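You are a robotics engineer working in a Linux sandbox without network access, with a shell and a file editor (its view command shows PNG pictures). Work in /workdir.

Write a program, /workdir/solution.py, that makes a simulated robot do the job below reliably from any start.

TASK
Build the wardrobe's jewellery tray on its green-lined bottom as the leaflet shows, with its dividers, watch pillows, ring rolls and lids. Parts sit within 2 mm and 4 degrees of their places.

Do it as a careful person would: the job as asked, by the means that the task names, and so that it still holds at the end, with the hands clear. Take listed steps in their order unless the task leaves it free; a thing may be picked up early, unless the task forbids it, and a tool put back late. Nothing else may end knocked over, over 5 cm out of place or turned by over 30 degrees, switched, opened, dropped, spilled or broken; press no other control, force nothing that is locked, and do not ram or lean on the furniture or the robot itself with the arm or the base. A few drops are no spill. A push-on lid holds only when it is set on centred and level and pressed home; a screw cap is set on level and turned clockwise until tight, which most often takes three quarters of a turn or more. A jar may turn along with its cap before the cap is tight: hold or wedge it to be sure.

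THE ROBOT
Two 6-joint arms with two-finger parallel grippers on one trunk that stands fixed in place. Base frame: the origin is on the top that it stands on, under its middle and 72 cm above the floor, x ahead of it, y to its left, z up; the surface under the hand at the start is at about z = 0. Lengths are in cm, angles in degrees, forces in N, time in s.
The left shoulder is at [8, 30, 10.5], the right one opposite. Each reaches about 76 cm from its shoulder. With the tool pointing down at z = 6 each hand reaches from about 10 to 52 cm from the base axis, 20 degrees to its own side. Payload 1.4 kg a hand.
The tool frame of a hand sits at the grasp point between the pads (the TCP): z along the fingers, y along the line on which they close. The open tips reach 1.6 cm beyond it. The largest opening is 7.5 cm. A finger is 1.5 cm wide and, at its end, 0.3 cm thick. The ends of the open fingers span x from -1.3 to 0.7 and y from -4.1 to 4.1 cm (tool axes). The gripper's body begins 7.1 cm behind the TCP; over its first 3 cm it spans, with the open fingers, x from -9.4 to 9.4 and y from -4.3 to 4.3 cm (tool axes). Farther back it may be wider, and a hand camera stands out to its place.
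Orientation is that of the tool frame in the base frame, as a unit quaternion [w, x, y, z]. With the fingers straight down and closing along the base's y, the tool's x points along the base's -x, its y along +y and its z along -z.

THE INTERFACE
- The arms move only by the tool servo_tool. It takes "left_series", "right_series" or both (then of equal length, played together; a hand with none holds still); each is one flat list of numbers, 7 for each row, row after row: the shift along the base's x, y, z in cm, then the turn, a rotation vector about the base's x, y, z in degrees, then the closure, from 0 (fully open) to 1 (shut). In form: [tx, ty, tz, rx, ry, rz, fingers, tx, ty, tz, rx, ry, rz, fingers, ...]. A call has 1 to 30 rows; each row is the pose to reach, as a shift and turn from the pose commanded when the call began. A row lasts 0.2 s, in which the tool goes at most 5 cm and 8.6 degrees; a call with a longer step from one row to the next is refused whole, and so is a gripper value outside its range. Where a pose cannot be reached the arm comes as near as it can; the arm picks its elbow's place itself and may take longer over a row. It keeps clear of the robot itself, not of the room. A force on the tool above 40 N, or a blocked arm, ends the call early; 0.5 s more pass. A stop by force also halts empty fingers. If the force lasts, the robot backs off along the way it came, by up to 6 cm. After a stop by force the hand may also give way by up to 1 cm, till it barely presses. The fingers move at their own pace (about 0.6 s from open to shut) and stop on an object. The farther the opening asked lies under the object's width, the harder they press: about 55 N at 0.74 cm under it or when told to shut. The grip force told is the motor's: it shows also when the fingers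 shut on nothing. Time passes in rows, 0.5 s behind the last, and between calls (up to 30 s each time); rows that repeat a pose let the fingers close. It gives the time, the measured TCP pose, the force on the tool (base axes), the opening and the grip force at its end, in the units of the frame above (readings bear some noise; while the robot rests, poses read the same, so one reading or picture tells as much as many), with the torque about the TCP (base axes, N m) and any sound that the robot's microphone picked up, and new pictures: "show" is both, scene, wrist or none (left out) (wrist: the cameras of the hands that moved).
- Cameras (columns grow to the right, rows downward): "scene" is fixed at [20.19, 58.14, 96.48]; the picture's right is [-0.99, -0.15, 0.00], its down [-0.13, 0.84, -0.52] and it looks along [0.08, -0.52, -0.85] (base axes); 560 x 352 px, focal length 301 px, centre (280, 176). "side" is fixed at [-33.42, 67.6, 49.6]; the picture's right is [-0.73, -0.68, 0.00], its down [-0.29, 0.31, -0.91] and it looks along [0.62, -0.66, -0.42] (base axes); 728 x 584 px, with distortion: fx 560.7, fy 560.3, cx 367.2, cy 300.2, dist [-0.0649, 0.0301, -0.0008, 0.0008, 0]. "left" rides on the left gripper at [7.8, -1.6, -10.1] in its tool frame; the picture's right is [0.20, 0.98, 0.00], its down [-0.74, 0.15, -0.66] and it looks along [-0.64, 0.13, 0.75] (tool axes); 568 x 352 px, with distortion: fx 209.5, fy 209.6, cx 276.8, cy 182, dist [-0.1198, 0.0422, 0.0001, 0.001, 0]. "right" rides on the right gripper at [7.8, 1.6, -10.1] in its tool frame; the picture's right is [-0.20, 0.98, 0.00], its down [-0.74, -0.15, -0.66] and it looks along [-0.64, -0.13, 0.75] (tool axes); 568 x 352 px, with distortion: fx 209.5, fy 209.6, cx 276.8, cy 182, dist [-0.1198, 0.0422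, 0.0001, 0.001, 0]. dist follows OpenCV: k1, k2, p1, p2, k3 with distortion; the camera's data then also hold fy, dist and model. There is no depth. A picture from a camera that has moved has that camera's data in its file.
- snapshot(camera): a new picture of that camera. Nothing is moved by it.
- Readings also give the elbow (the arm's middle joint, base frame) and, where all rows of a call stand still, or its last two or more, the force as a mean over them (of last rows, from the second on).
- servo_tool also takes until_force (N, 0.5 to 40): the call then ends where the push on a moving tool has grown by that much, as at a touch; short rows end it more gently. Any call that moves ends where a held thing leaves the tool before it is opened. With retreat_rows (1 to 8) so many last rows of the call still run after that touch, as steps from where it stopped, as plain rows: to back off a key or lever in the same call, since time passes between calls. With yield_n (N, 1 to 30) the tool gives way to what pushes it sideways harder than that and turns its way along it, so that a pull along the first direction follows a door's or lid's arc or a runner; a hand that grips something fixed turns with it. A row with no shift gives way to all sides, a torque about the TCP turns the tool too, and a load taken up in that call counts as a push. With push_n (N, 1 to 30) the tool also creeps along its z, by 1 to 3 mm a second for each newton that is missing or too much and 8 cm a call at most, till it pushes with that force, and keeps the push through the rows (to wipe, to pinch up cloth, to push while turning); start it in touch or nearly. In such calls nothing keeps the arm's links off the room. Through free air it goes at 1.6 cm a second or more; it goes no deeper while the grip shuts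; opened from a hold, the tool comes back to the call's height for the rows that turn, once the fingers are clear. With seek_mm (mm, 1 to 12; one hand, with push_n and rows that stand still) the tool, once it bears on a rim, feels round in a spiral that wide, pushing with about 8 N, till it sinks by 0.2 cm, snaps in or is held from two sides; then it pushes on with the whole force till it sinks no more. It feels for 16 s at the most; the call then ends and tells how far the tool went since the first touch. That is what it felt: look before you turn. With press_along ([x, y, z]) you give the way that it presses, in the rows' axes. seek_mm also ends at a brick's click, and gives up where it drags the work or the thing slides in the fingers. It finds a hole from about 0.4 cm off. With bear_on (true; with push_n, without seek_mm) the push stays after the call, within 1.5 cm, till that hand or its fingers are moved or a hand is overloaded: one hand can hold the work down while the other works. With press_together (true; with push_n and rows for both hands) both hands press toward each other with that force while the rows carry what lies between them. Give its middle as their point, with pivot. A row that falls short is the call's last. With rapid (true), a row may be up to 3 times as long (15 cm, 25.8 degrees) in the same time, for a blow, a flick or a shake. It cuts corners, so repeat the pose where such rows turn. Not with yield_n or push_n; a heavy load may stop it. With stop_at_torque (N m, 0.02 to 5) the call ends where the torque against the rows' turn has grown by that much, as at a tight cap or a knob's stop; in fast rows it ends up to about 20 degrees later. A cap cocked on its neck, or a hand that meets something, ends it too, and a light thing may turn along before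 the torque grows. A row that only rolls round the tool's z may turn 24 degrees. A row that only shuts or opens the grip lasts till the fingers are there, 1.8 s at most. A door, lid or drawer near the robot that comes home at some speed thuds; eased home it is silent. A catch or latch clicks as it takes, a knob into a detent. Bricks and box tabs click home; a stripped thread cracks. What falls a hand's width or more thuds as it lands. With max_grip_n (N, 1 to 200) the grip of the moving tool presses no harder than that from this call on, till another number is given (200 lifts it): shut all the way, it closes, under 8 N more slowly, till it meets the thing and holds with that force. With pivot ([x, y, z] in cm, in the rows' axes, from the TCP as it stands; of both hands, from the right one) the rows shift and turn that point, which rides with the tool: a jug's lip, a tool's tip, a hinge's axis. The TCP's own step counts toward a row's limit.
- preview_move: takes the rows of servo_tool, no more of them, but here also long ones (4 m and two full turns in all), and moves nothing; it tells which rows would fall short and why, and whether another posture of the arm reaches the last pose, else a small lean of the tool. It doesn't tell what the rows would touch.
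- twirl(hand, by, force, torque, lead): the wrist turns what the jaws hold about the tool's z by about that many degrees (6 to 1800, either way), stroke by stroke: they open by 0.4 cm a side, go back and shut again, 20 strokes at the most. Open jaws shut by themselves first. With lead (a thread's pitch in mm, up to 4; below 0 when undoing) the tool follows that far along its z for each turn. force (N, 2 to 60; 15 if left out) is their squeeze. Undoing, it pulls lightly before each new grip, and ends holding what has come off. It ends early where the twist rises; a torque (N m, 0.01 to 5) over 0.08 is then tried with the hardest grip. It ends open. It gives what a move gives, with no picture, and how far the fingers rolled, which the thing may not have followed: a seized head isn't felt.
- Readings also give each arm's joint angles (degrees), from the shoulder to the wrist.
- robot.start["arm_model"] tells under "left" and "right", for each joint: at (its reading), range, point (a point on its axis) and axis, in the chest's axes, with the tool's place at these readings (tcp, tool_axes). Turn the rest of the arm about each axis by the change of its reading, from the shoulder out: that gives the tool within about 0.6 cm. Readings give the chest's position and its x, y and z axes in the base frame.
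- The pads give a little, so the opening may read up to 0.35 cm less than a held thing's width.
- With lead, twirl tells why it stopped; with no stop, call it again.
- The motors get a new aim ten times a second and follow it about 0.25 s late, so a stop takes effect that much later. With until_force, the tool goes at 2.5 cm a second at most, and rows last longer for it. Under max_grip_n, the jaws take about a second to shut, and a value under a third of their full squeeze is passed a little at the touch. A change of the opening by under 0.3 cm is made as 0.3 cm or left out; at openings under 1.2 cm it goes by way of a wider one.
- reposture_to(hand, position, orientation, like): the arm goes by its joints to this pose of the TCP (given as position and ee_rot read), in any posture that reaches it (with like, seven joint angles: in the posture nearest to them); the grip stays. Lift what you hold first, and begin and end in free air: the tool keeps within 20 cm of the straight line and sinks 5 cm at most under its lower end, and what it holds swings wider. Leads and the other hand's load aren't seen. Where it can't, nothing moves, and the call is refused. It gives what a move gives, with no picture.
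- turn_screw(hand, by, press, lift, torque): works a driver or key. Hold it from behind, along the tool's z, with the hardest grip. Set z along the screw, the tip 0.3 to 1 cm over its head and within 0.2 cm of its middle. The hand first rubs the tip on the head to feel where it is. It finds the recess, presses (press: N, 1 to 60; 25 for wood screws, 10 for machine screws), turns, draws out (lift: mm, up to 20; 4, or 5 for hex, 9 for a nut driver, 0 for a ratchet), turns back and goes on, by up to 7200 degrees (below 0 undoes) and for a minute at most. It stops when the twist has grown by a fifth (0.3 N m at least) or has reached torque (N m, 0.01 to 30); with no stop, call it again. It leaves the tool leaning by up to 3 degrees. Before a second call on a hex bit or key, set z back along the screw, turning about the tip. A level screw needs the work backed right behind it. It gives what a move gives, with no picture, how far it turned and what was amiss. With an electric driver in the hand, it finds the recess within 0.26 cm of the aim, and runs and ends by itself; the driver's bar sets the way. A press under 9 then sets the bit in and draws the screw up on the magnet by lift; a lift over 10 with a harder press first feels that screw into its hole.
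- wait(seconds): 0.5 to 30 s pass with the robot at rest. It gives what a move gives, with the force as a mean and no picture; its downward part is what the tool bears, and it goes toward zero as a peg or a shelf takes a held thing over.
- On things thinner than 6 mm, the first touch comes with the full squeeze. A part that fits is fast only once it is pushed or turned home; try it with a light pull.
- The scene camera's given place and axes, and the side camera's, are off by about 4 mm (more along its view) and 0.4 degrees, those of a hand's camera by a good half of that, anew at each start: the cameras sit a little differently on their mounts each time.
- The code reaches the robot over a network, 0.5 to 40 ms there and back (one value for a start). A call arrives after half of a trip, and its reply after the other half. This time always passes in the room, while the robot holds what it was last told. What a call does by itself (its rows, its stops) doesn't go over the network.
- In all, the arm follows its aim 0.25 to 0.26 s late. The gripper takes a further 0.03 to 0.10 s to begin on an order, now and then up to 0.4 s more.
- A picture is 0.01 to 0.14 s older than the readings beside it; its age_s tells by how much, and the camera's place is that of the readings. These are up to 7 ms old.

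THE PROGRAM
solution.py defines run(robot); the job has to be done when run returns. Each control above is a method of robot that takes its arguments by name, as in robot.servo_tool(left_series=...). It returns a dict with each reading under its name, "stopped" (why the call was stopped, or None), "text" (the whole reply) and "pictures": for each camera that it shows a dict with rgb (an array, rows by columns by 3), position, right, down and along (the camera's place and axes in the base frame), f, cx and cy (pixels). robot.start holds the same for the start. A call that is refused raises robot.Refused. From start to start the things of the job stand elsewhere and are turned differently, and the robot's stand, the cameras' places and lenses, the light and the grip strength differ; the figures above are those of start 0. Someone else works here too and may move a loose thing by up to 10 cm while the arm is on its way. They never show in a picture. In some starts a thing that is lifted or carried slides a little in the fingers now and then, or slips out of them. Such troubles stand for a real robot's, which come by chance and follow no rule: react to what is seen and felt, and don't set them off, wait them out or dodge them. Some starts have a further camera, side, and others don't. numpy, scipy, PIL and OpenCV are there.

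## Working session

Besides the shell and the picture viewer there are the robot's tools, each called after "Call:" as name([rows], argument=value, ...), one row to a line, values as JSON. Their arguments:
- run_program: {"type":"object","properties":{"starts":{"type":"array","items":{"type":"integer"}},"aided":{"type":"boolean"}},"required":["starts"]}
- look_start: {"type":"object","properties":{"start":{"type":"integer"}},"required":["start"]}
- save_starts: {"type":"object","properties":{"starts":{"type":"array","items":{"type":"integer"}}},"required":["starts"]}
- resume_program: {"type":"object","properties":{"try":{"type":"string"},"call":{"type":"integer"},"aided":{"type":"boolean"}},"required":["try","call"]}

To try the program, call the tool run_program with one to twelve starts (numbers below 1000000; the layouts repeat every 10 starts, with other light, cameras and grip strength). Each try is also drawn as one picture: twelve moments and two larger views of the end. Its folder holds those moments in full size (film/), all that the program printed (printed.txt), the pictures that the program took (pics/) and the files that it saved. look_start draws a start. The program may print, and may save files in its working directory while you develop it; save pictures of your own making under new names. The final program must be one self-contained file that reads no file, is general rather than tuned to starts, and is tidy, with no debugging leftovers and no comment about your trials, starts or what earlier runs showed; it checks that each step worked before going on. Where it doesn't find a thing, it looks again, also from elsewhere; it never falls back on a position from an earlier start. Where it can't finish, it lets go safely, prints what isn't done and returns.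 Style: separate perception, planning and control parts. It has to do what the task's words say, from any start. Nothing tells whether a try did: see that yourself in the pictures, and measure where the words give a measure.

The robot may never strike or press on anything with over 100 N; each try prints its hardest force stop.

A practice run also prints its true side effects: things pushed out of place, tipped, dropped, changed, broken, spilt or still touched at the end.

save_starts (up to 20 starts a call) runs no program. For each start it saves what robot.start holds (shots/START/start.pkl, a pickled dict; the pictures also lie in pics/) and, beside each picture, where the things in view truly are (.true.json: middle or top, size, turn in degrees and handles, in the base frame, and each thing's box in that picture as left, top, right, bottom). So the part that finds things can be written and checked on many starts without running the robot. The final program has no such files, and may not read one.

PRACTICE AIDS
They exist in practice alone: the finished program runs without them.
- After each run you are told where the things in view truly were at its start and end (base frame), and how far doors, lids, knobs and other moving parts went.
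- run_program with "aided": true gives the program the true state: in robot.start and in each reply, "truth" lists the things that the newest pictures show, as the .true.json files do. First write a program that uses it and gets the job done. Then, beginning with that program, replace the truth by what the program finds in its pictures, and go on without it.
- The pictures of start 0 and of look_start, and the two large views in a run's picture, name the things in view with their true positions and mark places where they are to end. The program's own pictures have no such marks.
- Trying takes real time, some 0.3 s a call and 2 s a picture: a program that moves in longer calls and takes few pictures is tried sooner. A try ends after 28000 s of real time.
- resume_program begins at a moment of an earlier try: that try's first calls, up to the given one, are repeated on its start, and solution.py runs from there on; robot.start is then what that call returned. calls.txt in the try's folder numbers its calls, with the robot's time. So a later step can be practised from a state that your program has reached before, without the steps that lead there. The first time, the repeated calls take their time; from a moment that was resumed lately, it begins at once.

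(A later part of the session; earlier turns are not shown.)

```bash
cd /workdir; cat dev/hooks.py; cat dev/run_full.py; cat dev/lg.sh; cat dev/st1.py; ls runs | tail -20
```

```text
# ---- development hooks
import pickle, time, os, sys, traceback
np.set_printoptions(linewidth=200,precision=2,suppress=True)
DEV=SimpleNamespace(calls=0,t=0,log=open('log.txt','w',buffering=1),views=0,t0=time.time(),truth=None,rec=[],last=None,builder=None)
def note(*a):
    print('[%d|%d|%.0f]'%(DEV.calls,DEV.views,DEV.t),*[(' '.join('%.2f'%v for v in x.ravel()) if isinstance(x,np.ndarray) else '%.2f'%x if isinstance(x,float) else x) for x in a],file=DEV.log)
class Spy:
    def __init__(s,r): s.r=r; s.start=r.start; s.Refused=r.Refused
    def __getattr__(s,n):
        f=getattr(s.r,n)
        def g(**k):
            DEV.calls+=1; rep=f(**k); DEV.t=rep.get('t',DEV.t)
            if 't' in rep and 'left_position' in rep: DEV.last=rep
            if rep.get('truth'): DEV.truth=rep['truth']
            if rep.get('stopped') or any(w in rep['text'] for w in ('out of reach','thud','sound','heard')): note('REPLY',rep.get('stopped'),'|',*[l[:160] for l in rep['text'].split('\n') if any(w in l for w in ('out of reach','thud','sound','heard'))])
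            return rep
        return g
def wrap(cls,name,before=None,after=None):
    f=getattr(cls,name)
    def g(s,*a,**k):
        if before: before(s,*a,**k)
        r=f(s,*a,**k)
        if after: after(s,r,*a,**k)
        return r
    setattr(cls,name,g)
def truth_error(b):
    c=[(norm(np.array(t['centre'])-b.middle),t) for t in DEV.truth or [] if NAMES.get(t['name'])==b.kind]
    if not c: return '-'
    d,t=min(c,key=lambda x:x[0]); return 'T(%.1f %.1f %.1f tilt %s)'%(*(np.array(t['centre'])-b.middle),t['tilt'])
def viewed(tr,view,camera,picture):
    DEV.views+=1; view.number=DEV.views; view.raw=camera,picture,view.stance
wrap(Tracker,'view',after=viewed)
def save_view(view):
    os.makedirs('v',exist_ok=True); im=np.ascontiguousarray(draw(view,1.5)[...,::-1])
    cv2.putText(im,'%d c%d %s'%(view.number,DEV.calls,view.camera),(30,20),0,.6,(0,255,255),2); cv2.imwrite('v/%03d.jpg'%view.number,im,[1,80])
def observed(tr,sup,view):
    DEV.rec.append(sup); save_view(view)
wrap(Tracker,'observe',after=observed)
def refitting(tr,view,body,amounts): DEV.rec=[]; DEV.was=body.value
def refitted(tr,sup,view,body,amounts):
    d=difference(body.value,DEV.was)
    note('  view',view.camera,short(body.kind),'H' if body.is_held else '',*['%d/%.2f,%d/%.2f'%s[body] for s in DEV.rec],'moved %.2f %.1f'%(norm(d[:3]),norm(d[3:])),truth_error(body),'|',*['%s%.1f'%(short(b.kind),s.share) for b,s in sup.items() if s.expected>12 and b is not body and s.share<.6])
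wrap(Tracker,'refit',refitting,refitted)
class P(pickle.Pickler):
    def persistent_id(s,o):
        if isinstance(o,Spy): return 'robot'
        if isinstance(o,Shape): return next((k for k,v in SHAPES.items() if v is o),None)
        if isinstance(o,type) and globals().get(o.__name__) is o and o.__module__==Tracker.__module__: return 'class:'+o.__name__
class U(pickle.Unpickler):
    def persistent_load(s,k): return DEV.robot if k=='robot' else globals()[k[6:]] if k.startswith('class:') else SHAPES[k]
def dump(name,thing):
    os.makedirs('cp',exist_ok=True)
    with open('cp/%s.pkl'%name,'wb') as f: P(f).dump(thing)
def checkpoint(b):
    dump('%04d'%DEV.calls,(b,DEV.calls,DEV.views)); note('CHECKPOINT %.0fs'%(time.time()-DEV.t0))
def restore(path):
    b,DEV.calls,DEV.views=U(open(path,'rb')).load(); return b
def show_truth(b):
    tray=b.tracker.tray
    for t in DEV.truth or []:
        c=np.array(t['centre']); k=NAMES.get(t['name'])
        if k in KIT and norm(c-tray.middle)<16: note('   true',k,apply(inv(tray.pose),c),'yaw %.1f'%((t['yaw']-heading(tray.pose)+45)%90-45),'tilt',t['tilt'])
def stock(tr): return ['%s%s(%.0f,%.0f,%.1f)%s'%('' if b.known else 'LOST:',short(b.kind),*b.middle,'' if is_upright(b.pose) else '~') for b in tr.stock if b.place is None]
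wrap(Builder,'step',checkpoint)
wrap(Builder,'recover',lambda s:(checkpoint(s),note('RECOVER')),lambda s,r:note('FOUND',*stock(s.tracker)))
wrap(Scout,'survey',after=lambda s,r:note('FOUND',*stock(s.tracker)))
wrap(Builder,'take',lambda s,side,body,g:note('TAKE',body.kind,side,body.middle,g.use,'tilt %d'%np.degrees(np.arccos(-(body.pose@g.pose)[2,2])),'at',g.pose[:3,3]))
wrap(Builder,'stand',lambda s,arm,spot:note('STAND',spot[:3,3],heading(spot)))
wrap(Builder,'hand_over',lambda s,arm,offer,g:note('PASS',offer[:3,3],g.use))
wrap(Builder,'pull_tray',lambda s:note('PULL',s.tracker.tray.middle),lambda s,r:note('PULLED',s.tracker.tray.middle,heading(s.tracker.tray.pose)))
wrap(Arm,'close_on',after=lambda s,r,b,g:note('  gripped',s.hand.opening))
for _n in ('start_near_end','start_far_end','push_home'): wrap(BoardFitting,_n,after=lambda s,r,k,_n=_n:note(' ',_n,k,s.depths(),'ok' if r else 'AGAIN'))
wrap(BlockFitting,'lower',after=lambda s,r,k:note('  lower',k,s.height(),'ok' if r else 'AGAIN'))
wrap(Fitting,'finish',lambda s,*a:note('  RELEASE',s.body.kind,difference(inv(s.tracker.tray.pose)@s.body.pose,s.seat)))
def placed(s,r,arm,seat):
    note('PLACED',*['%s %.2f %s;'%(short(b.kind),norm(difference(b.value,b.place if b.place is not None else seat)[:3]),seat_error(b)) for b in s.tracker.bodies if b.parent is s.tracker.tray][-14:])
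def seat_error(b):
    """true error of the part nearest to b, in the true tray frame"""
    tr=[t for t in DEV.truth or [] if NAMES.get(t['name'])==BOTTOM]; c=[(norm(np.array(t['centre'])-b.middle),i,t) for i,t in enumerate(DEV.truth or []) if NAMES.get(t['name'])==b.kind]
    if not tr or not c: return '?'
    t=min(c)[2]; T=flat(*tr[0]['centre'][:2],tr[0]['centre'][2]-.9,tr[0]['yaw']); p=apply(inv(T),t['centre'])
    e=min((p-apply(P,b.shape.middle) for P in PLACES[b.kind]),key=norm)
    return 'ok' if norm(e)<.22 and t['tilt']<3 else 'E(%.1f %.1f %.1f tilt %s)'%(*e,t['tilt'])
wrap(Builder,'inspect',after=lambda s,r,arm,body:placed(s,r,arm,body.value))
wrap(Builder,'press',lambda s,b:note('PRESS',b.kind),lambda s,r,b:placed(s,r,None,b.value) if b.kind in CUSHIONS else 0)
wrap(Arm,'ease_to',after=lambda s,r,T,*a,**k:note('  press',(inv(s.tracker.tray.pose)@s.hand.pose)[2,3]-FINGERTIP) if s.opening==0 and not s.load and k.get('touching') else 0)
wrap(Trouble,'__init__',lambda s,*a:note('TROUBLE',*a))
def guarded(cls,name):
    f=getattr(cls,name)
    def g(s,*a):
        try: return f(s,*a)
        except Trouble: raise
        except Exception: note('CRASH',traceback.format_exc()[-1200:]); raise
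    setattr(cls,name,g)
guarded(Builder,'step'); guarded(Builder,'recover')
wrap(Finder,'sift',lambda s,views,least:dump('search%04d_%d'%(DEV.calls,len(views)),(s,[v.raw for v in views],DEV.truth)) if not os.path.exists('cp/search%04d_%d.pkl'%(DEV.calls,len(views))) else 0,lambda s,r,views,least:note('  sift',len(views),*['%s%s%.2f/%d'%('' if b.known else 'LOST:',short(b.kind),b.support.share,b.support.expected) for b in s.tracker.stock if hasattr(b,'support') and (not b.known or b.support.share<.7 and b.support.expected>5)]))
def led(s,r,poses,touching=True):
    if VERBOSE: note('    lead',len(poses),'T' if touching else '','dq',s.hand.joints-s.posture(),'q',*s.hand.joints.round().astype(int),'F',*np.round(DEV.last[s.side+'_wrist_force']).astype(int),'w',s.hand.opening)
wrap(Arm,'lead',after=led)
VERBOSE=True; MOST_TROUBLES=6; MOST_STEPS=70
def run(robot):
    DEV.robot=robot=Spy(robot)
    try:
        if RESUME: b=restore(RESUME); b.home=getattr(b,'home',{x for x in b.tracker.bodies if x.place is not None})
        else: b=Builder(robot); b.scout.survey()
        b.build(); b.clear_away()
        undone=[k for k,_ in b.jobs()]; print('undone',undone,'troubles',b.troubles); note('UNDONE',*undone)
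    except Exception: note('CRASH',traceback.format_exc()[-1200:]); print('CRASH')
    note('END %.0fs'%(time.time()-DEV.t0))
#!/bin/bash
# lg.sh run from to : log lines between two call numbers, without lead lines
awk -F'[][|]' -v a=$2 -v b=$3 '$2>=a && $2<=b' /workdir/runs/$1*/log.txt | grep -vE "${4:-lead|CHECKPOINT}" | sed 's/^\[\([0-9]*\)|\([0-9]*\)|[0-9]*\] */\1|\2 /; s/ tilt / t/; s/ view left / L /; s/ view right / R /' | cut -c1-${5:-200}
import re,glob,sys,collections
rows=collections.defaultdict(list)
for f in sorted(sum([glob.glob('runs/%s*/log.txt'%a) for a in sys.argv[1:]],[])):
    L=open(f).read().split('\n')
    for i,l in enumerate(L):
        m=re.search(r'start_far_end (\d) (\S+) (\S+) (\w+)',l)
        if m:
            v=re.search(r'view \w+ (\w+) H.*tilt (\d+)',L[i-1])
            if v: rows[v.group(1)].append((f[5:16],int(m.group(1)),float(m.group(2)),float(m.group(3)),m.group(4),int(v.group(2))))
for k,r in rows.items():
    good=[x for x in r if x[5]<=1 and x[4]=='ok']
    print(k,len(r),'good',len(good),'diffs',*sorted('%.2f'%(x[2]-x[3]) for x in good)[-12:],'min far',min(x[3] for x in good))
    for x in r:
        if x not in good: print('    ',*x)
015_start55
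015_start56
015_start57
015_start58
015_start59
016_start60
016_start61
016_start62
016_start63
016_start65
017_start60
018_start64
018_start66
018_start67
018_start68
018_start69
018_start75
019_start64
020_start74
020_start79
```

```bash
cd /workdir; python dev/st1.py 015 016 017 018 019 020; cat runs/020_start79/calls.txt | head -3; dev/lg.sh 020_start79 150 260 "CHECKPOINT" 190 | head -150
```

```text
lwa 25 good 25 diffs 0.07 0.08 0.08 0.10 0.10 0.11 0.12 0.13 0.14 0.14 0.14 0.16 min far 0.69
swa 27 good 27 diffs 0.10 0.11 0.11 0.11 0.12 0.12 0.12 0.12 0.12 0.13 0.13 0.17 min far 1.4
ldi 33 good 24 diffs 0.12 0.13 0.13 0.13 0.14 0.14 0.17 0.17 0.20 0.20 0.21 0.23 min far 1.21
     018_start68 0 1.59 1.46 ok 4
     020_start79 0 1.61 0.94 AGAIN 4
     020_start79 1 1.71 1.2 AGAIN 5
     020_start79 2 1.74 1.39 ok 4
     020_start79 0 0.79 -0.51 AGAIN 10
     020_start79 1 0.51 0.57 AGAIN 10
     020_start79 2 0.41 0.77 AGAIN 11
     020_start79 3 0.4 0.63 AGAIN 11
     020_start79 0 0.38 0.27 AGAIN 10
sdi 24 good 24 diffs 0.09 0.09 0.09 0.09 0.10 0.10 0.11 0.11 0.12 0.16 0.17 0.18 min far 1.29
1 3.1 s servo_tool
2 5.3 s servo_tool
3 8.7 s servo_tool
150|64 lead 15  dq 0.09 0.18 -0.55 0.26 0.09 0.08 q -84 23 87 63 108 71 F 0 -2 -1 w 3.33
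151|65 R swa  117/0.76,8/0.96 moved 0.01 0.1 T(-0.1 -0.3 0.0 t0) | lho0.5
152|65 lead 12  dq 0.00 0.03 -0.01 0.07 -0.14 -0.05 q -85 25 91 57 107 70 F 0 1 0 w 3.33
153|66 R swa  118/0.73,6/0.99 moved 0.03 0.1 T(-0.1 -0.3 0.0 t0) |
154|66 gripped 0.93
155|66 lead 10  dq -0.06 0.84 0.52 -0.03 -0.14 0.03 q -85 24 78 72 107 70 F 0 -1 -1 w 0.93
156|67 R swa H 87/0.90,8/0.99 moved 0.05 0.3 T(-0.1 -0.3 -0.1 t1) |
158|68 R swa H 59/0.86,7/0.99 moved 0.01 0.1 T(-0.1 -0.3 0.0 t4) |
159|68 lead 12  dq 0.00 0.71 -0.42 0.65 -0.06 0.02 q -75 36 61 63 99 26 F 1 -3 -2 w 0.93
160|69 R swa H 57/0.85,6/0.91 moved 0.00 0.0 T(-0.2 -0.3 0.0 t4) |
161|69 lead 9  dq -0.00 0.31 0.20 0.03 0.00 -0.10 q -75 36 62 62 99 26 F 0 0 -1 w 0.93
162|70 R swa H 58/0.86,6/0.99 moved 0.01 0.0 T(-0.2 -0.3 0.0 t4) | wpi0.6
163|70 lead 29 T dq -0.13 -0.06 -0.22 0.18 -0.15 0.12 q -75 35 67 57 99 26 F 0 2 1 w 0.93
164|71 R swa H 50/0.87,4/1.00 moved 0.02 0.1 T(-0.1 -0.3 -0.0 t4) |
164|71 start_near_end 0 1.25 -0.14 ok
166|71 lead 56 T dq -0.05 -0.42 0.48 -0.49 -0.06 -0.02 q -76 39 61 62 97 26 F 1 3 1 w 0.93
167|72 R swa H 48/0.89,4/0.99 moved 0.04 0.0 T(-0.2 -0.3 -0.0 t0) |
167|72 start_far_end 0 1.85 1.73 ok
167|72 RELEASE short wall 0.04 0.02 2.71 0.37 -0.20 0.04
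168|72 lead 4 T dq -0.02 0.00 0.14 -0.24 -0.03 0.04 q -76 39 61 62 97 26 F 1 2 0 w 0.93
170|72 lead 7  dq -0.33 0.49 0.35 -0.70 0.05 -0.01 q -75 37 56 69 97 27 F 0 2 -1 w 1.91
170|72 PRESS short wall
172|73 R bbo  190/0.87,97/0.77 moved 0.04 0.0 T(-0.1 -0.2 -0.0 t0) |
173|73 lead 11  dq -0.08 0.38 -0.75 0.11 0.07 0.13 q -76 42 47 73 97 26 F 1 1 1 w 0.00
174|74 R bbo  180/0.94,75/0.88 moved 0.01 0.0 T(-0.1 -0.2 -0.0 t0) |
175|74 lead 9  dq -0.07 -0.37 0.71 -0.54 -0.05 0.01 q -76 42 49 72 97 26 F 0 -1 -1 w 0.00
176|75 R bbo  160/0.94,70/0.89 moved 0.01 0.0 T(-0.1 -0.2 -0.0 t0) |
177|75 lead 23 T dq -0.07 -1.21 -0.52 0.79 0.01 0.02 q -76 39 63 60 97 26 F 0 0 2 w 0.00
177|75 press 5.50
178|76 R bbo  133/0.96,6/0.87 moved 0.01 0.0 T(-0.1 -0.2 -0.0 t0) |
179|76 lead 7  dq -0.04 -0.79 0.78 -0.68 0.01 0.07 q -76 40 53 69 97 26 F -1 -2 -1 w 0.00
182|77 R swa  125/0.96,6/0.89 moved 0.00 0.0 T(-0.2 -0.1 -0.0 t0) |
182|77 PLACED lwa 0.05 ok; lwa 0.03 ok; swa 0.01 ok; swa 0.03 ok;
182|77 TAKE long divider left 28.10 55.28 2.78 fit t0 at 6.20 0.00 3.10
185|78 L ldi  47/0.92,12/0.95 moved 0.03 0.0 T(-0.3 -0.2 -0.1 t0) |
186|78 lead 15  dq -0.05 0.13 -0.97 0.69 0.22 0.32 q -48 10 104 62 90 44 F 1 1 1 w 2.99
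187|79 L ldi  90/0.95,13/0.91 moved 0.03 0.1 T(-0.3 -0.2 -0.1 t0) |
188|79 lead 12  dq 0.23 0.05 -0.04 0.15 0.27 0.29 q -48 12 110 55 91 44 F -1 0 -1 w 2.99
189|80 L ldi  73/0.72,13/0.20 75/0.82,13/0.85 moved 0.14 0.2 T(-0.3 -0.0 -0.0 t0) | wpi0.5
190|80 gripped 0.52
191|80 lead 10  dq 0.13 0.37 0.79 -0.05 -0.07 0.16 q -47 9 98 71 90 44 F -1 -2 -2 w 0.52
192|81 L ldi H 29/0.77,8/0.81 moved 0.02 0.0 T(-0.4 -0.1 -0.1 t1) |
194|82 L ldi H 55/0.88,9/0.91 moved 0.04 0.1 T(-0.3 -0.1 -0.0 t2) |
195|82 lead 12  dq 0.09 0.57 -0.26 0.07 -0.04 0.04 q 34 -7 116 67 91 41 F -1 1 -1 w 0.52
196|83 L ldi H 54/0.96,8/0.90 moved 0.02 0.1 T(-0.3 -0.1 -0.0 t2) |
197|83 lead 9  dq 0.10 0.08 0.23 0.02 -0.21 -0.09 q 34 -8 117 66 91 41 F 1 -1 1 w 0.52
198|84 L ldi H 52/0.96,7/0.96 moved 0.00 0.0 T(-0.3 -0.1 0.0 t2) |
199|84 lead 29 T dq 0.08 -0.32 -0.49 0.48 0.05 -0.15 q 34 -8 120 62 91 41 F 2 0 1 w 0.52
200|85 L ldi H 53/0.95,8/0.87 moved 0.00 0.0 T(-0.3 -0.1 -0.0 t3) |
200|85 start_near_end 0 1.08 -0.42 ok
202|85 lead 56 T dq 0.18 -0.77 -0.56 -0.01 0.59 0.03 q 33 -5 120 61 89 40 F 1 -1 2 w 0.52
203|86 L ldi H 51/0.77,6/0.41 moved 0.02 0.0 T(-0.2 -0.1 0.3 t4) |
203|86 start_far_end 0 1.61 0.94 AGAIN
205|86 lead 56 T dq 0.02 -0.49 -0.48 -0.07 0.51 0.14 q 32 -5 120 61 89 40 F 2 -1 1 w 0.52
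206|87 L ldi H 52/0.73,8/0.65 moved 0.03 0.1 T(-0.3 -0.1 0.4 t5) |
206|87 start_far_end 1 1.71 1.20 AGAIN
208|87 lead 56 T dq 0.17 -0.54 -0.19 0.31 0.33 0.05 q 33 -5 121 62 89 40 F -2 2 0 w 0.52
209|88 L ldi H 48/0.86,4/0.49 moved 0.03 0.1 T(-0.2 -0.2 0.5 t4) |
209|88 start_far_end 2 1.74 1.39 ok
209|88 RELEASE long divider 0.10 -0.00 2.94 0.03 -0.81 -0.22
210|88 lead 4 T dq 0.02 -0.08 0.18 -0.13 0.09 0.08 q 33 -5 121 62 89 40 F -1 0 -2 w 0.52
212|88 lead 7  dq -0.06 0.23 0.46 -0.39 0.13 -0.23 q 32 -6 113 71 89 40 F -1 0 0 w 1.51
212|88 TAKE long divider left 32.62 55.67 2.78 fit t0 at -6.20 0.00 3.10
214|89 L ldi  66/0.84,13/0.97 moved 0.10 0.1 T(-0.4 -0.2 -0.1 t0) |
215|89 lead 15  dq 0.26 -0.28 -0.36 0.06 0.22 -0.01 q -43 17 96 64 90 49 F 1 1 1 w 3.02
216|90 L ldi  89/0.85,15/0.91 moved 0.02 0.1 T(-0.4 -0.2 -0.1 t0) |
217|90 lead 12  dq 0.04 -0.06 0.16 -0.25 -0.09 0.05 q -43 19 101 57 90 49 F -1 -1 -1 w 3.02
218|91 L ldi  73/0.90,14/0.85 moved 0.02 0.1 T(-0.4 -0.2 -0.1 t0) |
219|91 lead 9  dq 0.16 0.35 0.02 -0.13 0.29 0.18 q -43 19 101 57 91 49 F 0 0 -1 w 3.02
220|92 L ldi  73/0.89,13/0.85 moved 0.01 0.1 T(-0.4 -0.2 -0.1 t0) |
221|92 gripped 0.52
222|92 lead 10  dq -0.04 0.44 0.84 -0.29 -0.27 -0.11 q -43 17 89 72 90 49 F -1 -2 -2 w 0.52
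223|93 L ldi H 31/0.74,9/0.82 moved 0.03 0.1 T(-0.4 -0.2 -0.1 t1) |
225|94 L ldi H 40/0.86,10/0.98 moved 0.03 0.1 T(-0.2 -0.1 0.1 t3) |
226|94 lead 12  dq -0.04 -0.61 -0.31 -0.05 0.28 0.36 q 34 -8 117 66 92 42 F 0 -1 3 w 0.52
227|95 L ldi H 33/0.71,6/0.64 moved 0.03 0.0 T(-0.3 -0.1 0.3 t6) |
228|95 lead 9  dq 0.10 -0.16 0.00 -0.28 0.56 0.12 q 34 -8 117 66 92 42 F -1 1 0 w 0.52
229|96 L ldi H 33/0.63,6/0.52 33/0.81,5/0.71 moved 0.14 1.9 T(-0.3 -0.1 0.3 t7) |
230|96 lead 29 T dq 0.13 -0.75 -1.79 1.76 0.15 -0.13 q 33 -7 118 64 90 40 F 1 0 10 w 0.52
231|97 L ldi H 32/0.54,4/0.43 30/0.87,2/0.62 moved 0.12 1.8 T(-0.3 -0.0 0.9 t10) |
231|97 start_near_end 0 0.84 -1.62 ok
233|97 lead 56 T dq -0.39 -1.61 -2.28 2.61 -0.51 -0.66 q 31 -4 116 66 86 38 F 2 1 15 w 0.52
234|98 L ldi H 31/0.63,3/0.63 35/0.85,1/0.89 moved 0.06 2.4 T(-0.3 -0.1 1.4 t10) |
234|98 start_far_end 0 0.79 -0.51 AGAIN
236|98 lead 56 T dq -0.01 -1.39 -1.64 2.66 -1.01 -0.50 q 30 -2 115 68 84 37 F 1 1 12 w 0.49
237|99 L ldi H 29/0.71,0/0.50 moved 0.01 0.2 T(-0.1 -0.1 1.8 t10) |
237|99 start_far_end 1 0.51 0.57 AGAIN
238|99 lead 12  dq -0.05 0.69 0.71 0.12 -0.47 -0.23 q 31 -3 113 71 87 38 F 0 0 0 w 0.49
239|100 L ldi H 29/0.61,0/0.57 33/0.69,4/0.92 32/0.72,3/0.87 moved 0.03 0.2 T(-0.2 -0.1 1.7 t12) |
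240|100 lead 9  dq 0.10 0.17 0.02 0.22 -0.27 -0.02 q 31 -3 113 71 87 38 F -1 0 -1 w 0.49
241|101 L ldi H 29/0.75,0/0.61 moved 0.02 0.2 T(-0.2 -0.1 1.7 t13) |
242|101 lead 29 T dq 0.22 -0.48 -1.28 1.73 -0.50 -0.06 q 31 -3 115 68 86 38 F 0 0 5 w 0.49
243|102 L ldi H 30/0.78,1/0.42 moved 0.05 0.3 T(-0.2 -0.1 1.6 t13) |
243|102 start_near_end 0 0.55 -0.79 AGAIN
244|102 lead 11  dq 0.12 0.32 0.20 -0.09 0.04 -0.14 q 31 -3 113 71 87 38 F 0 -1 -1 w 0.49
245|103 L ldi H 30/0.67,1/0.88 34/0.74,4/0.98 moved 0.03 0.2 T(-0.3 -0.1 1.6 t13) |
246|103 lead 9  dq 0.14 -0.10 -0.06 -0.09 -0.05 0.12 q 31 -3 112 71 86 38 F 0 -1 0 w 0.49
247|104 L ldi H 30/0.80,1/0.98 moved 0.04 0.2 T(-0.2 -0.1 1.5 t13) |
249|104 lead 56 T dq 0.14 -0.65 -0.68 1.58 -0.75 -0.04 q 31 -3 116 68 86 38 F -1 2 3 w 0.49
250|105 L ldi H 33/0.77,4/0.72 moved 0.07 0.4 T(-0.1 -0.1 1.5 t12) |
250|105 start_near_end 1 0.65 -0.54 ok
252|105 lead 56 T dq -0.04 -1.43 -1.51 2.95 -0.86 0.16 q 29 0 115 69 83 36 F 1 1 8 w 0.49
253|106 L ldi H 33/0.75,4/0.79 moved 0.05 0.2 T(-0.1 -0.1 1.7 t11) |
253|106 start_far_end 2 0.41 0.77 AGAIN
254|106 lead 12  dq -0.27 0.05 0.23 0.06 -0.08 -0.11 q 30 -2 112 71 86 37 F 0 0 -1 w 0.49
255|107 L ldi H 31/0.59,2/0.99 31/0.63,2/1.00 31/0.70,2/0.89 moved 0.01 0.1 T(-0.2 -0.2 1.8 t14) |
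256|107 lead 9  dq -0.05 0.03 -0.04 0.14 0.07 0.13 q 30 -2 112 71 86 38 F 0 0 -1 w 0.49
257|108 L ldi H 31/0.65,2/0.98 31/0.75,2/0.96 moved 0.06 0.7 T(-0.2 -0.1 1.8 t14) |
258|108 lead 29 T dq 0.20 -0.81 -1.01 1.30 -0.51 -0.02 q 30 -2 115 68 85 37 F 0 0 3 w 0.49
259|109 L ldi H 33/0.83,4/0.75 moved 0.14 0.9 T(-0.2 -0.2 1.7 t14) |
259|109 start_near_end 0 0.60 -1.11 AGAIN
260|109 lead 11  dq 0.14 -0.22 -0.04 0.10 -0.12 -0.07 q 30 -1 111 72 85 37 F -1 1 -1 w 0.49
```

```bash
cd /workdir; cat dev/v.py; python dev/v.py 020_start79 85 86 87 88; cat src/50_planner.py | head -110
```

```text
import sys,glob,cv2,numpy as np
d=sorted(glob.glob('/workdir/runs/*'))[-1] if sys.argv[1]=='-' else glob.glob('/workdir/runs/%s*'%sys.argv[1])[0]
ims=[cv2.imread('%s/v/%03d.jpg'%(d,int(k))) for k in sys.argv[2:]]
h,w=max(i.shape[0] for i in ims),max(i.shape[1] for i in ims); cols=1 if len(ims)==1 else 2
S=np.zeros(((len(ims)+cols-1)//cols*h,cols*w,3),np.uint8)
for k,i in enumerate(ims): S[k//cols*h:k//cols*h+i.shape[0],k%cols*w:k%cols*w+i.shape[1]]=i
cv2.imwrite('/workdir/tmp/a.png',S)


# ======================================================================================
# Planning: clear postures and paths
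# ======================================================================================

LIMIT_MARGIN = 2.5      # degrees kept from the joint limits
STRAY = np.array([12, 10, 12, 12, 6, 35])       # how far the joints stray on a detour
CRUISING_HEIGHT = 8     # above all things that may have come to lie on the table unseen


def parked(side):
    """Postures in which an arm is turned away from the other, the best first."""
    return RAISED + np.outer((60, 75, 45, 90), np.eye(6)[0]) * (-1 if side == 'left' else 1)


def along_way(stops):
    """Postures, at most two degrees apart, along a way through some stops."""
    return np.vstack([np.linspace(a, b, 2 + int(np.abs(b - a).max() / 2))[1:]
                      for a, b in zip(stops, stops[1:])])


class Planner:
    """Finds postures and paths that are clear, on the tracker's picture of the room."""

    def __init__(self, tracker):
        self.tracker, self.rng = tracker, np.random.default_rng(0)

    def distance(self, points, skip=()):
        """How far points are from the nearest thing that no hand holds."""
        least = np.full(points.shape[:-1], 99.)
        low, high = points.reshape(-1, 3).min(0), points.reshape(-1, 3).max(0)
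        for body in self.tracker.resting:
            if body not in skip:
                middle = body.middle
                if norm(middle - middle.clip(low, high)) < norm(body.shape.size) / 2 + 9:
                    least = np.minimum(least, body.shape.distance(apply(inv(body.pose), points)))
        return least

    def balls(self, side, q, opening, load=None):
        """Centres and radii of all that moves with an arm; load is the points of a held part."""
        hand = self.tracker.hands[side]
        points = finger_points(opening) if load is None else np.vstack([finger_points(opening), load])
        return np.concatenate([hand.balls_at(q), apply_each(hand.pose_at(q), points)], -2), \
            np.r_[BALL_RADII, np.zeros(len(points))]

    def load_of(self, side):
        body = self.tracker.held_by(side)
        return apply(body.value, body.shape.skin) if body else None

    def partner_of(self, side):
        """The balls of the other arm, as it stands."""
        other = self.tracker.hands[other_side(side)]
        return np.c_[self.balls(other.side, other.joints, other.opening, self.load_of(other.side))]

    def gaps(self, side, q, opening, load=None, skip=(), partner=None):
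        """For each posture: how far the arm is from things, how far its fingers and load are,
        how high all that is over the table, and how far it is from where the robot would stop
        it for meeting itself. Unless its balls are given, the other arm is taken as parked."""
        centres, radii = self.balls(side, q, opening, load)
        stand, hand, arm = np.searchsorted(LINK_BALLS[:, 0], (2, 6, 7))
        room = self.distance(centres[:, stand:], skip) - radii[stand:]
        own = norm(centres[:, hand:, None] - centres[:, None, :stand], axis=3) - radii[:stand] - 1
        foot = FOOT.distance(centres[:, hand:] - self.tracker.hands[side].chain.base)
        if partner is None:
            partner = np.c_[self.balls(other_side(side), parked(other_side(side))[0], FULL_OPENING)]
        fixed = np.vstack([MAST_BALLS, partner])
        others = (cdist(centres.reshape(-1, 3), fixed[:, :3]) - fixed[:, 3] - .5).min(1)
        others = others.reshape(len(q), -1)
        others[:, hand:] = np.min([others[:, hand:], own.min(2), foot], 0)
        return np.c_[room[:, :arm - stand].min(1), room[:, arm - stand:].min(1),
                     (centres[..., Z] - radii)[:, stand:].min(1), (others - radii).min(1)]

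    def present_gaps(self, side, q):
        return self.gaps(side, q, self.tracker.hands[side].opening, self.load_of(side), (),
                         self.partner_of(side))

    def reach(self, side, poses):
        """The joint readings for tool poses, and their margins from the limits."""
        hand = self.tracker.hands[side]
        q = hand.readings_for(np.asarray(poses))
        return q, hand.chain.margin(q)

    def first_reached(self, side, poses):
        """The first of some tool poses that an arm reaches, or else the last."""
        return poses[np.r_[self.reach(side, poses)[1][:-1] > LIMIT_MARGIN, True].argmax()]

    def highest(self, side, T, heights):
        """The tool pose raised by the first of these heights that the arm reaches."""
        return self.first_reached(side, [shift(z=height) @ T for height in (*heights, 0)])

    def ranked(self, side, poses, costs, least=LIMIT_MARGIN + .5):
        """Of candidates with some tool poses each: (cost, index, postures) of those that the arm
        reaches, the most comfortable first."""
        if not len(poses):
            return []
        q, margin = self.reach(side, poses)
        margin = margin.min(1)
        costs = costs + 8 / np.maximum(margin, 1) + np.abs(q[:, 0, 4] - 90) / 60 \
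            + np.maximum(0, np.abs(q[:, 0, 0]) - 90) / 8
        return [(costs[i], i, q[i]) for i in np.argsort(costs) if margin[i] > least]

    def detours(self, start, goal):
        """The straight way, and random ways round and above it, the shortest first."""
        ways = [np.array([start, goal])]
        for wildness in np.linspace(.1, 1, 260):
            shares = np.sort(self.rng.uniform(-.1, 1.1, self.rng.integers(1, 4)).clip(0, 1))
            stops = start + np.outer(shares, goal - start)
            stops += self.rng.uniform(0, 1) * (RAISED - stops) * (0, 1, 1, 1, 1, 0)
            stops += wildness * self.rng.normal(size=stops.shape) * STRAY
```

View /workdir/tmp/a.png

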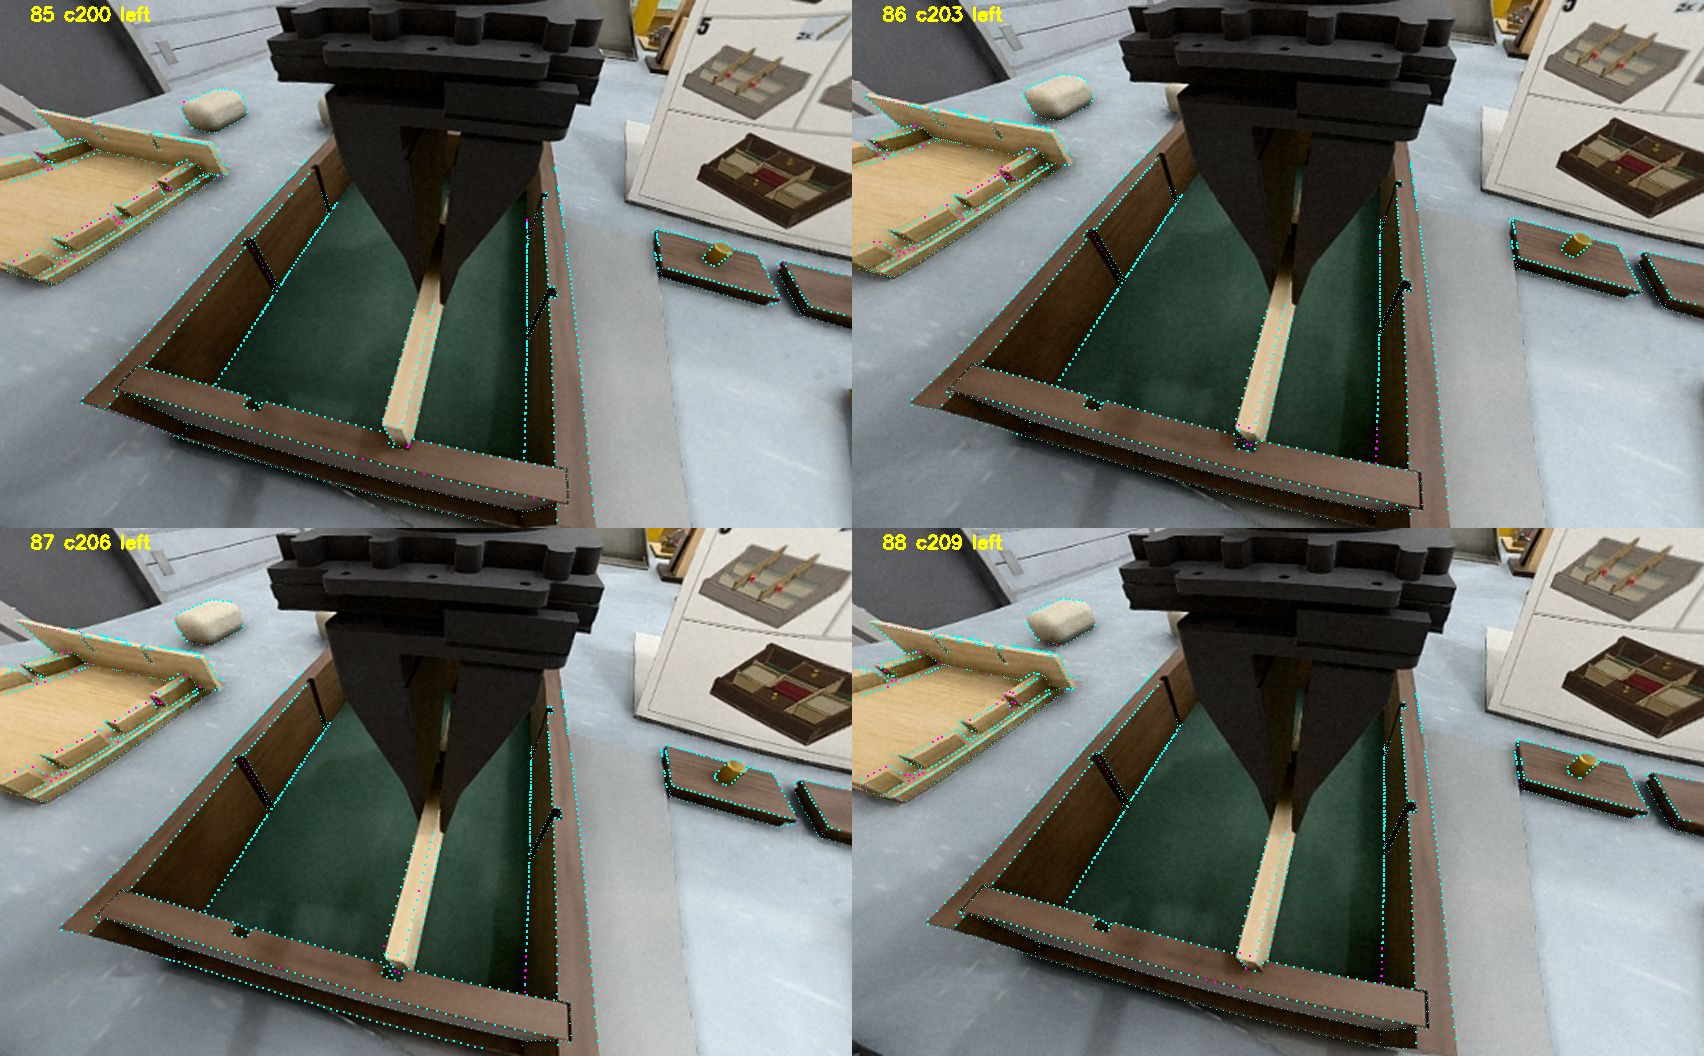

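```bash
cd /workdir; n=$(grep -n "start_far_end 0 1.59 1.46" runs/018_start68/log.txt | cut -d: -f1); sed -n "$((n-22)),$((n+16))p" runs/018_start68/log.txt | sed 's/^\[\([0-9]*\)|\([0-9]*\)|[0-9]*\] */\1|\2 /' | cut -c1-170; grep -h "start_far_end" runs/01[0-9]*/log.txt | grep -c .; grep -h "start_far_end" runs/01[0-9]*/log.txt | grep -v "start_far_end 0 .* ok"
```

```text
184|76 PLACED lwa 0.05 ok; lwa 0.03 ok; swa 0.03 ok; swa 0.02 ok; ldi 0.00 ok;
184|76 CHECKPOINT 778s
184|76 TAKE long divider left 35.33 56.18 2.74 fit tilt 0 at -6.20 0.00 3.10
186|77 view left ldi  73/0.91,14/0.89 moved 0.01 0.0 T(0.1 0.1 -0.0 tilt 0) |
187|77 lead 15  dq 0.21 -0.01 -0.64 0.53 0.20 0.04 q -40 25 86 69 90 42 F 2 1 0 w 3.00
188|78 view left ldi  88/0.86,15/0.89 moved 0.01 0.1 T(0.1 0.1 -0.0 tilt 0) |
189|78 lead 12  dq 0.13 -0.07 0.09 -0.13 0.13 -0.02 q -40 26 91 62 90 42 F 0 1 0 w 3.00
190|79 view left ldi  72/0.91,13/0.93 moved 0.01 0.1 T(0.1 0.1 -0.0 tilt 0) |
191|79 gripped 0.50
192|79 lead 10  dq -0.01 0.79 0.08 0.22 -0.07 -0.08 q -40 25 78 78 90 42 F -2 -3 -3 w 0.50
193|80 view left ldi H 28/0.86,9/0.97 moved 0.01 0.1 T(0.0 0.1 -0.0 tilt 1) |
193|80 CHECKPOINT 791s
196|81 view left ldi H 56/0.83,10/0.60 moved 0.14 0.5 T(0.1 0.2 -0.6 tilt 2) | bbo0.5
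197|81 lead 12  dq 0.40 -0.03 0.16 -0.29 0.34 0.57 q 13 -19 126 73 85 -81 F 1 0 1 w 0.50
198|82 view left ldi H 56/0.88,9/0.62 moved 0.01 0.1 T(-0.0 0.3 -0.6 tilt 1) | bbo0.6
199|82 lead 9  dq -0.10 0.06 0.15 0.07 0.11 0.03 q 12 -19 126 73 85 -82 F 0 0 -1 w 0.50
200|83 view left ldi H 56/0.87,10/0.50 moved 0.01 0.1 T(0.1 0.2 -0.5 tilt 1) | bbo0.6
201|83 lead 29 T dq 0.05 -0.33 -0.51 0.55 -0.02 -0.05 q 12 -19 130 69 85 -82 F -1 1 1 w 0.50
202|84 view left ldi H 52/0.92,7/0.60 moved 0.01 0.0 T(0.1 0.2 -0.6 tilt 1) | bbo0.5
202|84 start_near_end 0 1.05 -0.33 ok
204|84 lead 56 T dq 0.01 -0.28 -0.56 0.59 -0.18 0.23 q 15 -18 132 66 88 -79 F 2 0 2 w 0.50
205|85 view left ldi H 52/0.94,7/0.69 moved 0.01 0.0 T(0.0 0.3 -0.6 tilt 4) | bbo0.5
205|85 start_far_end 0 1.59 1.46 ok
206|85 lead 29 T dq 0.06 -1.31 -1.32 1.89 -0.41 0.01 q 15 -17 138 59 88 -79 F -2 1 8 w 0.50
207|86 view left ldi H 40/0.81,0/0.00 moved 0.02 0.0 T(0.1 0.2 -0.2 tilt 1) |
207|86 push_home 0 4.44 4.19 AGAIN
208|86 lead 29 T dq 0.02 -1.61 -2.14 3.16 -0.07 0.19 q 15 -17 138 59 88 -79 F -2 -1 15 w 0.50
209|87 view left ldi H 40/0.83,0/0.00 moved 0.02 0.0 T(0.1 0.1 -0.2 tilt 1) |
209|87 push_home 1 4.41 4.33 AGAIN
210|87 lead 29 T dq 0.40 -2.12 -2.72 4.24 0.31 0.53 q 16 -17 138 58 88 -78 F -2 1 21 w 0.50
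211|88 view left ldi H 40/0.86,0/0.00 moved 0.02 0.1 T(0.0 0.1 -0.1 tilt 1) |
211|88 push_home 2 4.41 4.47 ok
211|88 RELEASE long divider -0.01 -0.07 0.06 -0.83 -0.14 0.06
212|88 lead 6 T dq 0.13 -0.00 0.02 0.00 -0.00 0.14 q 16 -17 138 59 88 -78 F -1 0 0 w 0.50
214|88 lead 7  dq 0.16 0.20 0.47 -0.33 -0.08 0.17 q 16 -19 131 68 88 -78 F 0 0 -2 w 1.51
217|89 view left ldi  155/0.88,10/0.97 moved 0.07 0.1 T(0.0 0.1 -0.0 tilt 0) |
217|89 PLACED lwa 0.06 ok; lwa 0.01 ok; swa 0.03 ok; swa 0.03 ok; ldi 0.00 ok; ldi 0.07 ok;
217|89 CHECKPOINT 927s
217|89 TAKE short divider left 26.43 -6.87 2.66 fit tilt 0 at -1.30 0.00 3.10
125
[70|35|177]   start_far_end 0 0.49 0.24 AGAIN
[72|36|184]   start_far_end 1 0.57 0.53 ok
[205|90|496]   start_far_end 0 0.30 0.14 AGAIN
[207|91|503]   start_far_end 1 0.32 0.25 AGAIN
[209|92|510]   start_far_end 2 0.17 0.03 AGAIN
[211|93|517]   start_far_end 3 0.29 0.09 AGAIN
[213|94|524]   start_far_end 4 0.23 0.08 AGAIN
[238|104|592]   start_far_end 0 0.34 0.18 AGAIN
[240|105|599]   start_far_end 1 0.39 0.19 AGAIN
[242|106|607]   start_far_end 2 0.39 0.25 AGAIN
[244|107|614]   start_far_end 3 0.33 0.16 AGAIN
[246|108|621]   start_far_end 4 0.38 0.28 ok
[74|36|211]   start_far_end 0 0.24 0.10 AGAIN
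[76|37|218]   start_far_end 1 0.21 0.14 AGAIN
[78|38|225]   start_far_end 2 0.41 0.37 ok
[107|51|269]   start_far_end 0 0.29 0.22 AGAIN
[109|52|276]   start_far_end 1 0.35 0.20 AGAIN
[111|53|283]   start_far_end 2 0.35 0.20 AGAIN
[113|54|290]   start_far_end 3 0.42 0.20 AGAIN
[115|55|297]   start_far_end 4 0.33 0.20 AGAIN
```

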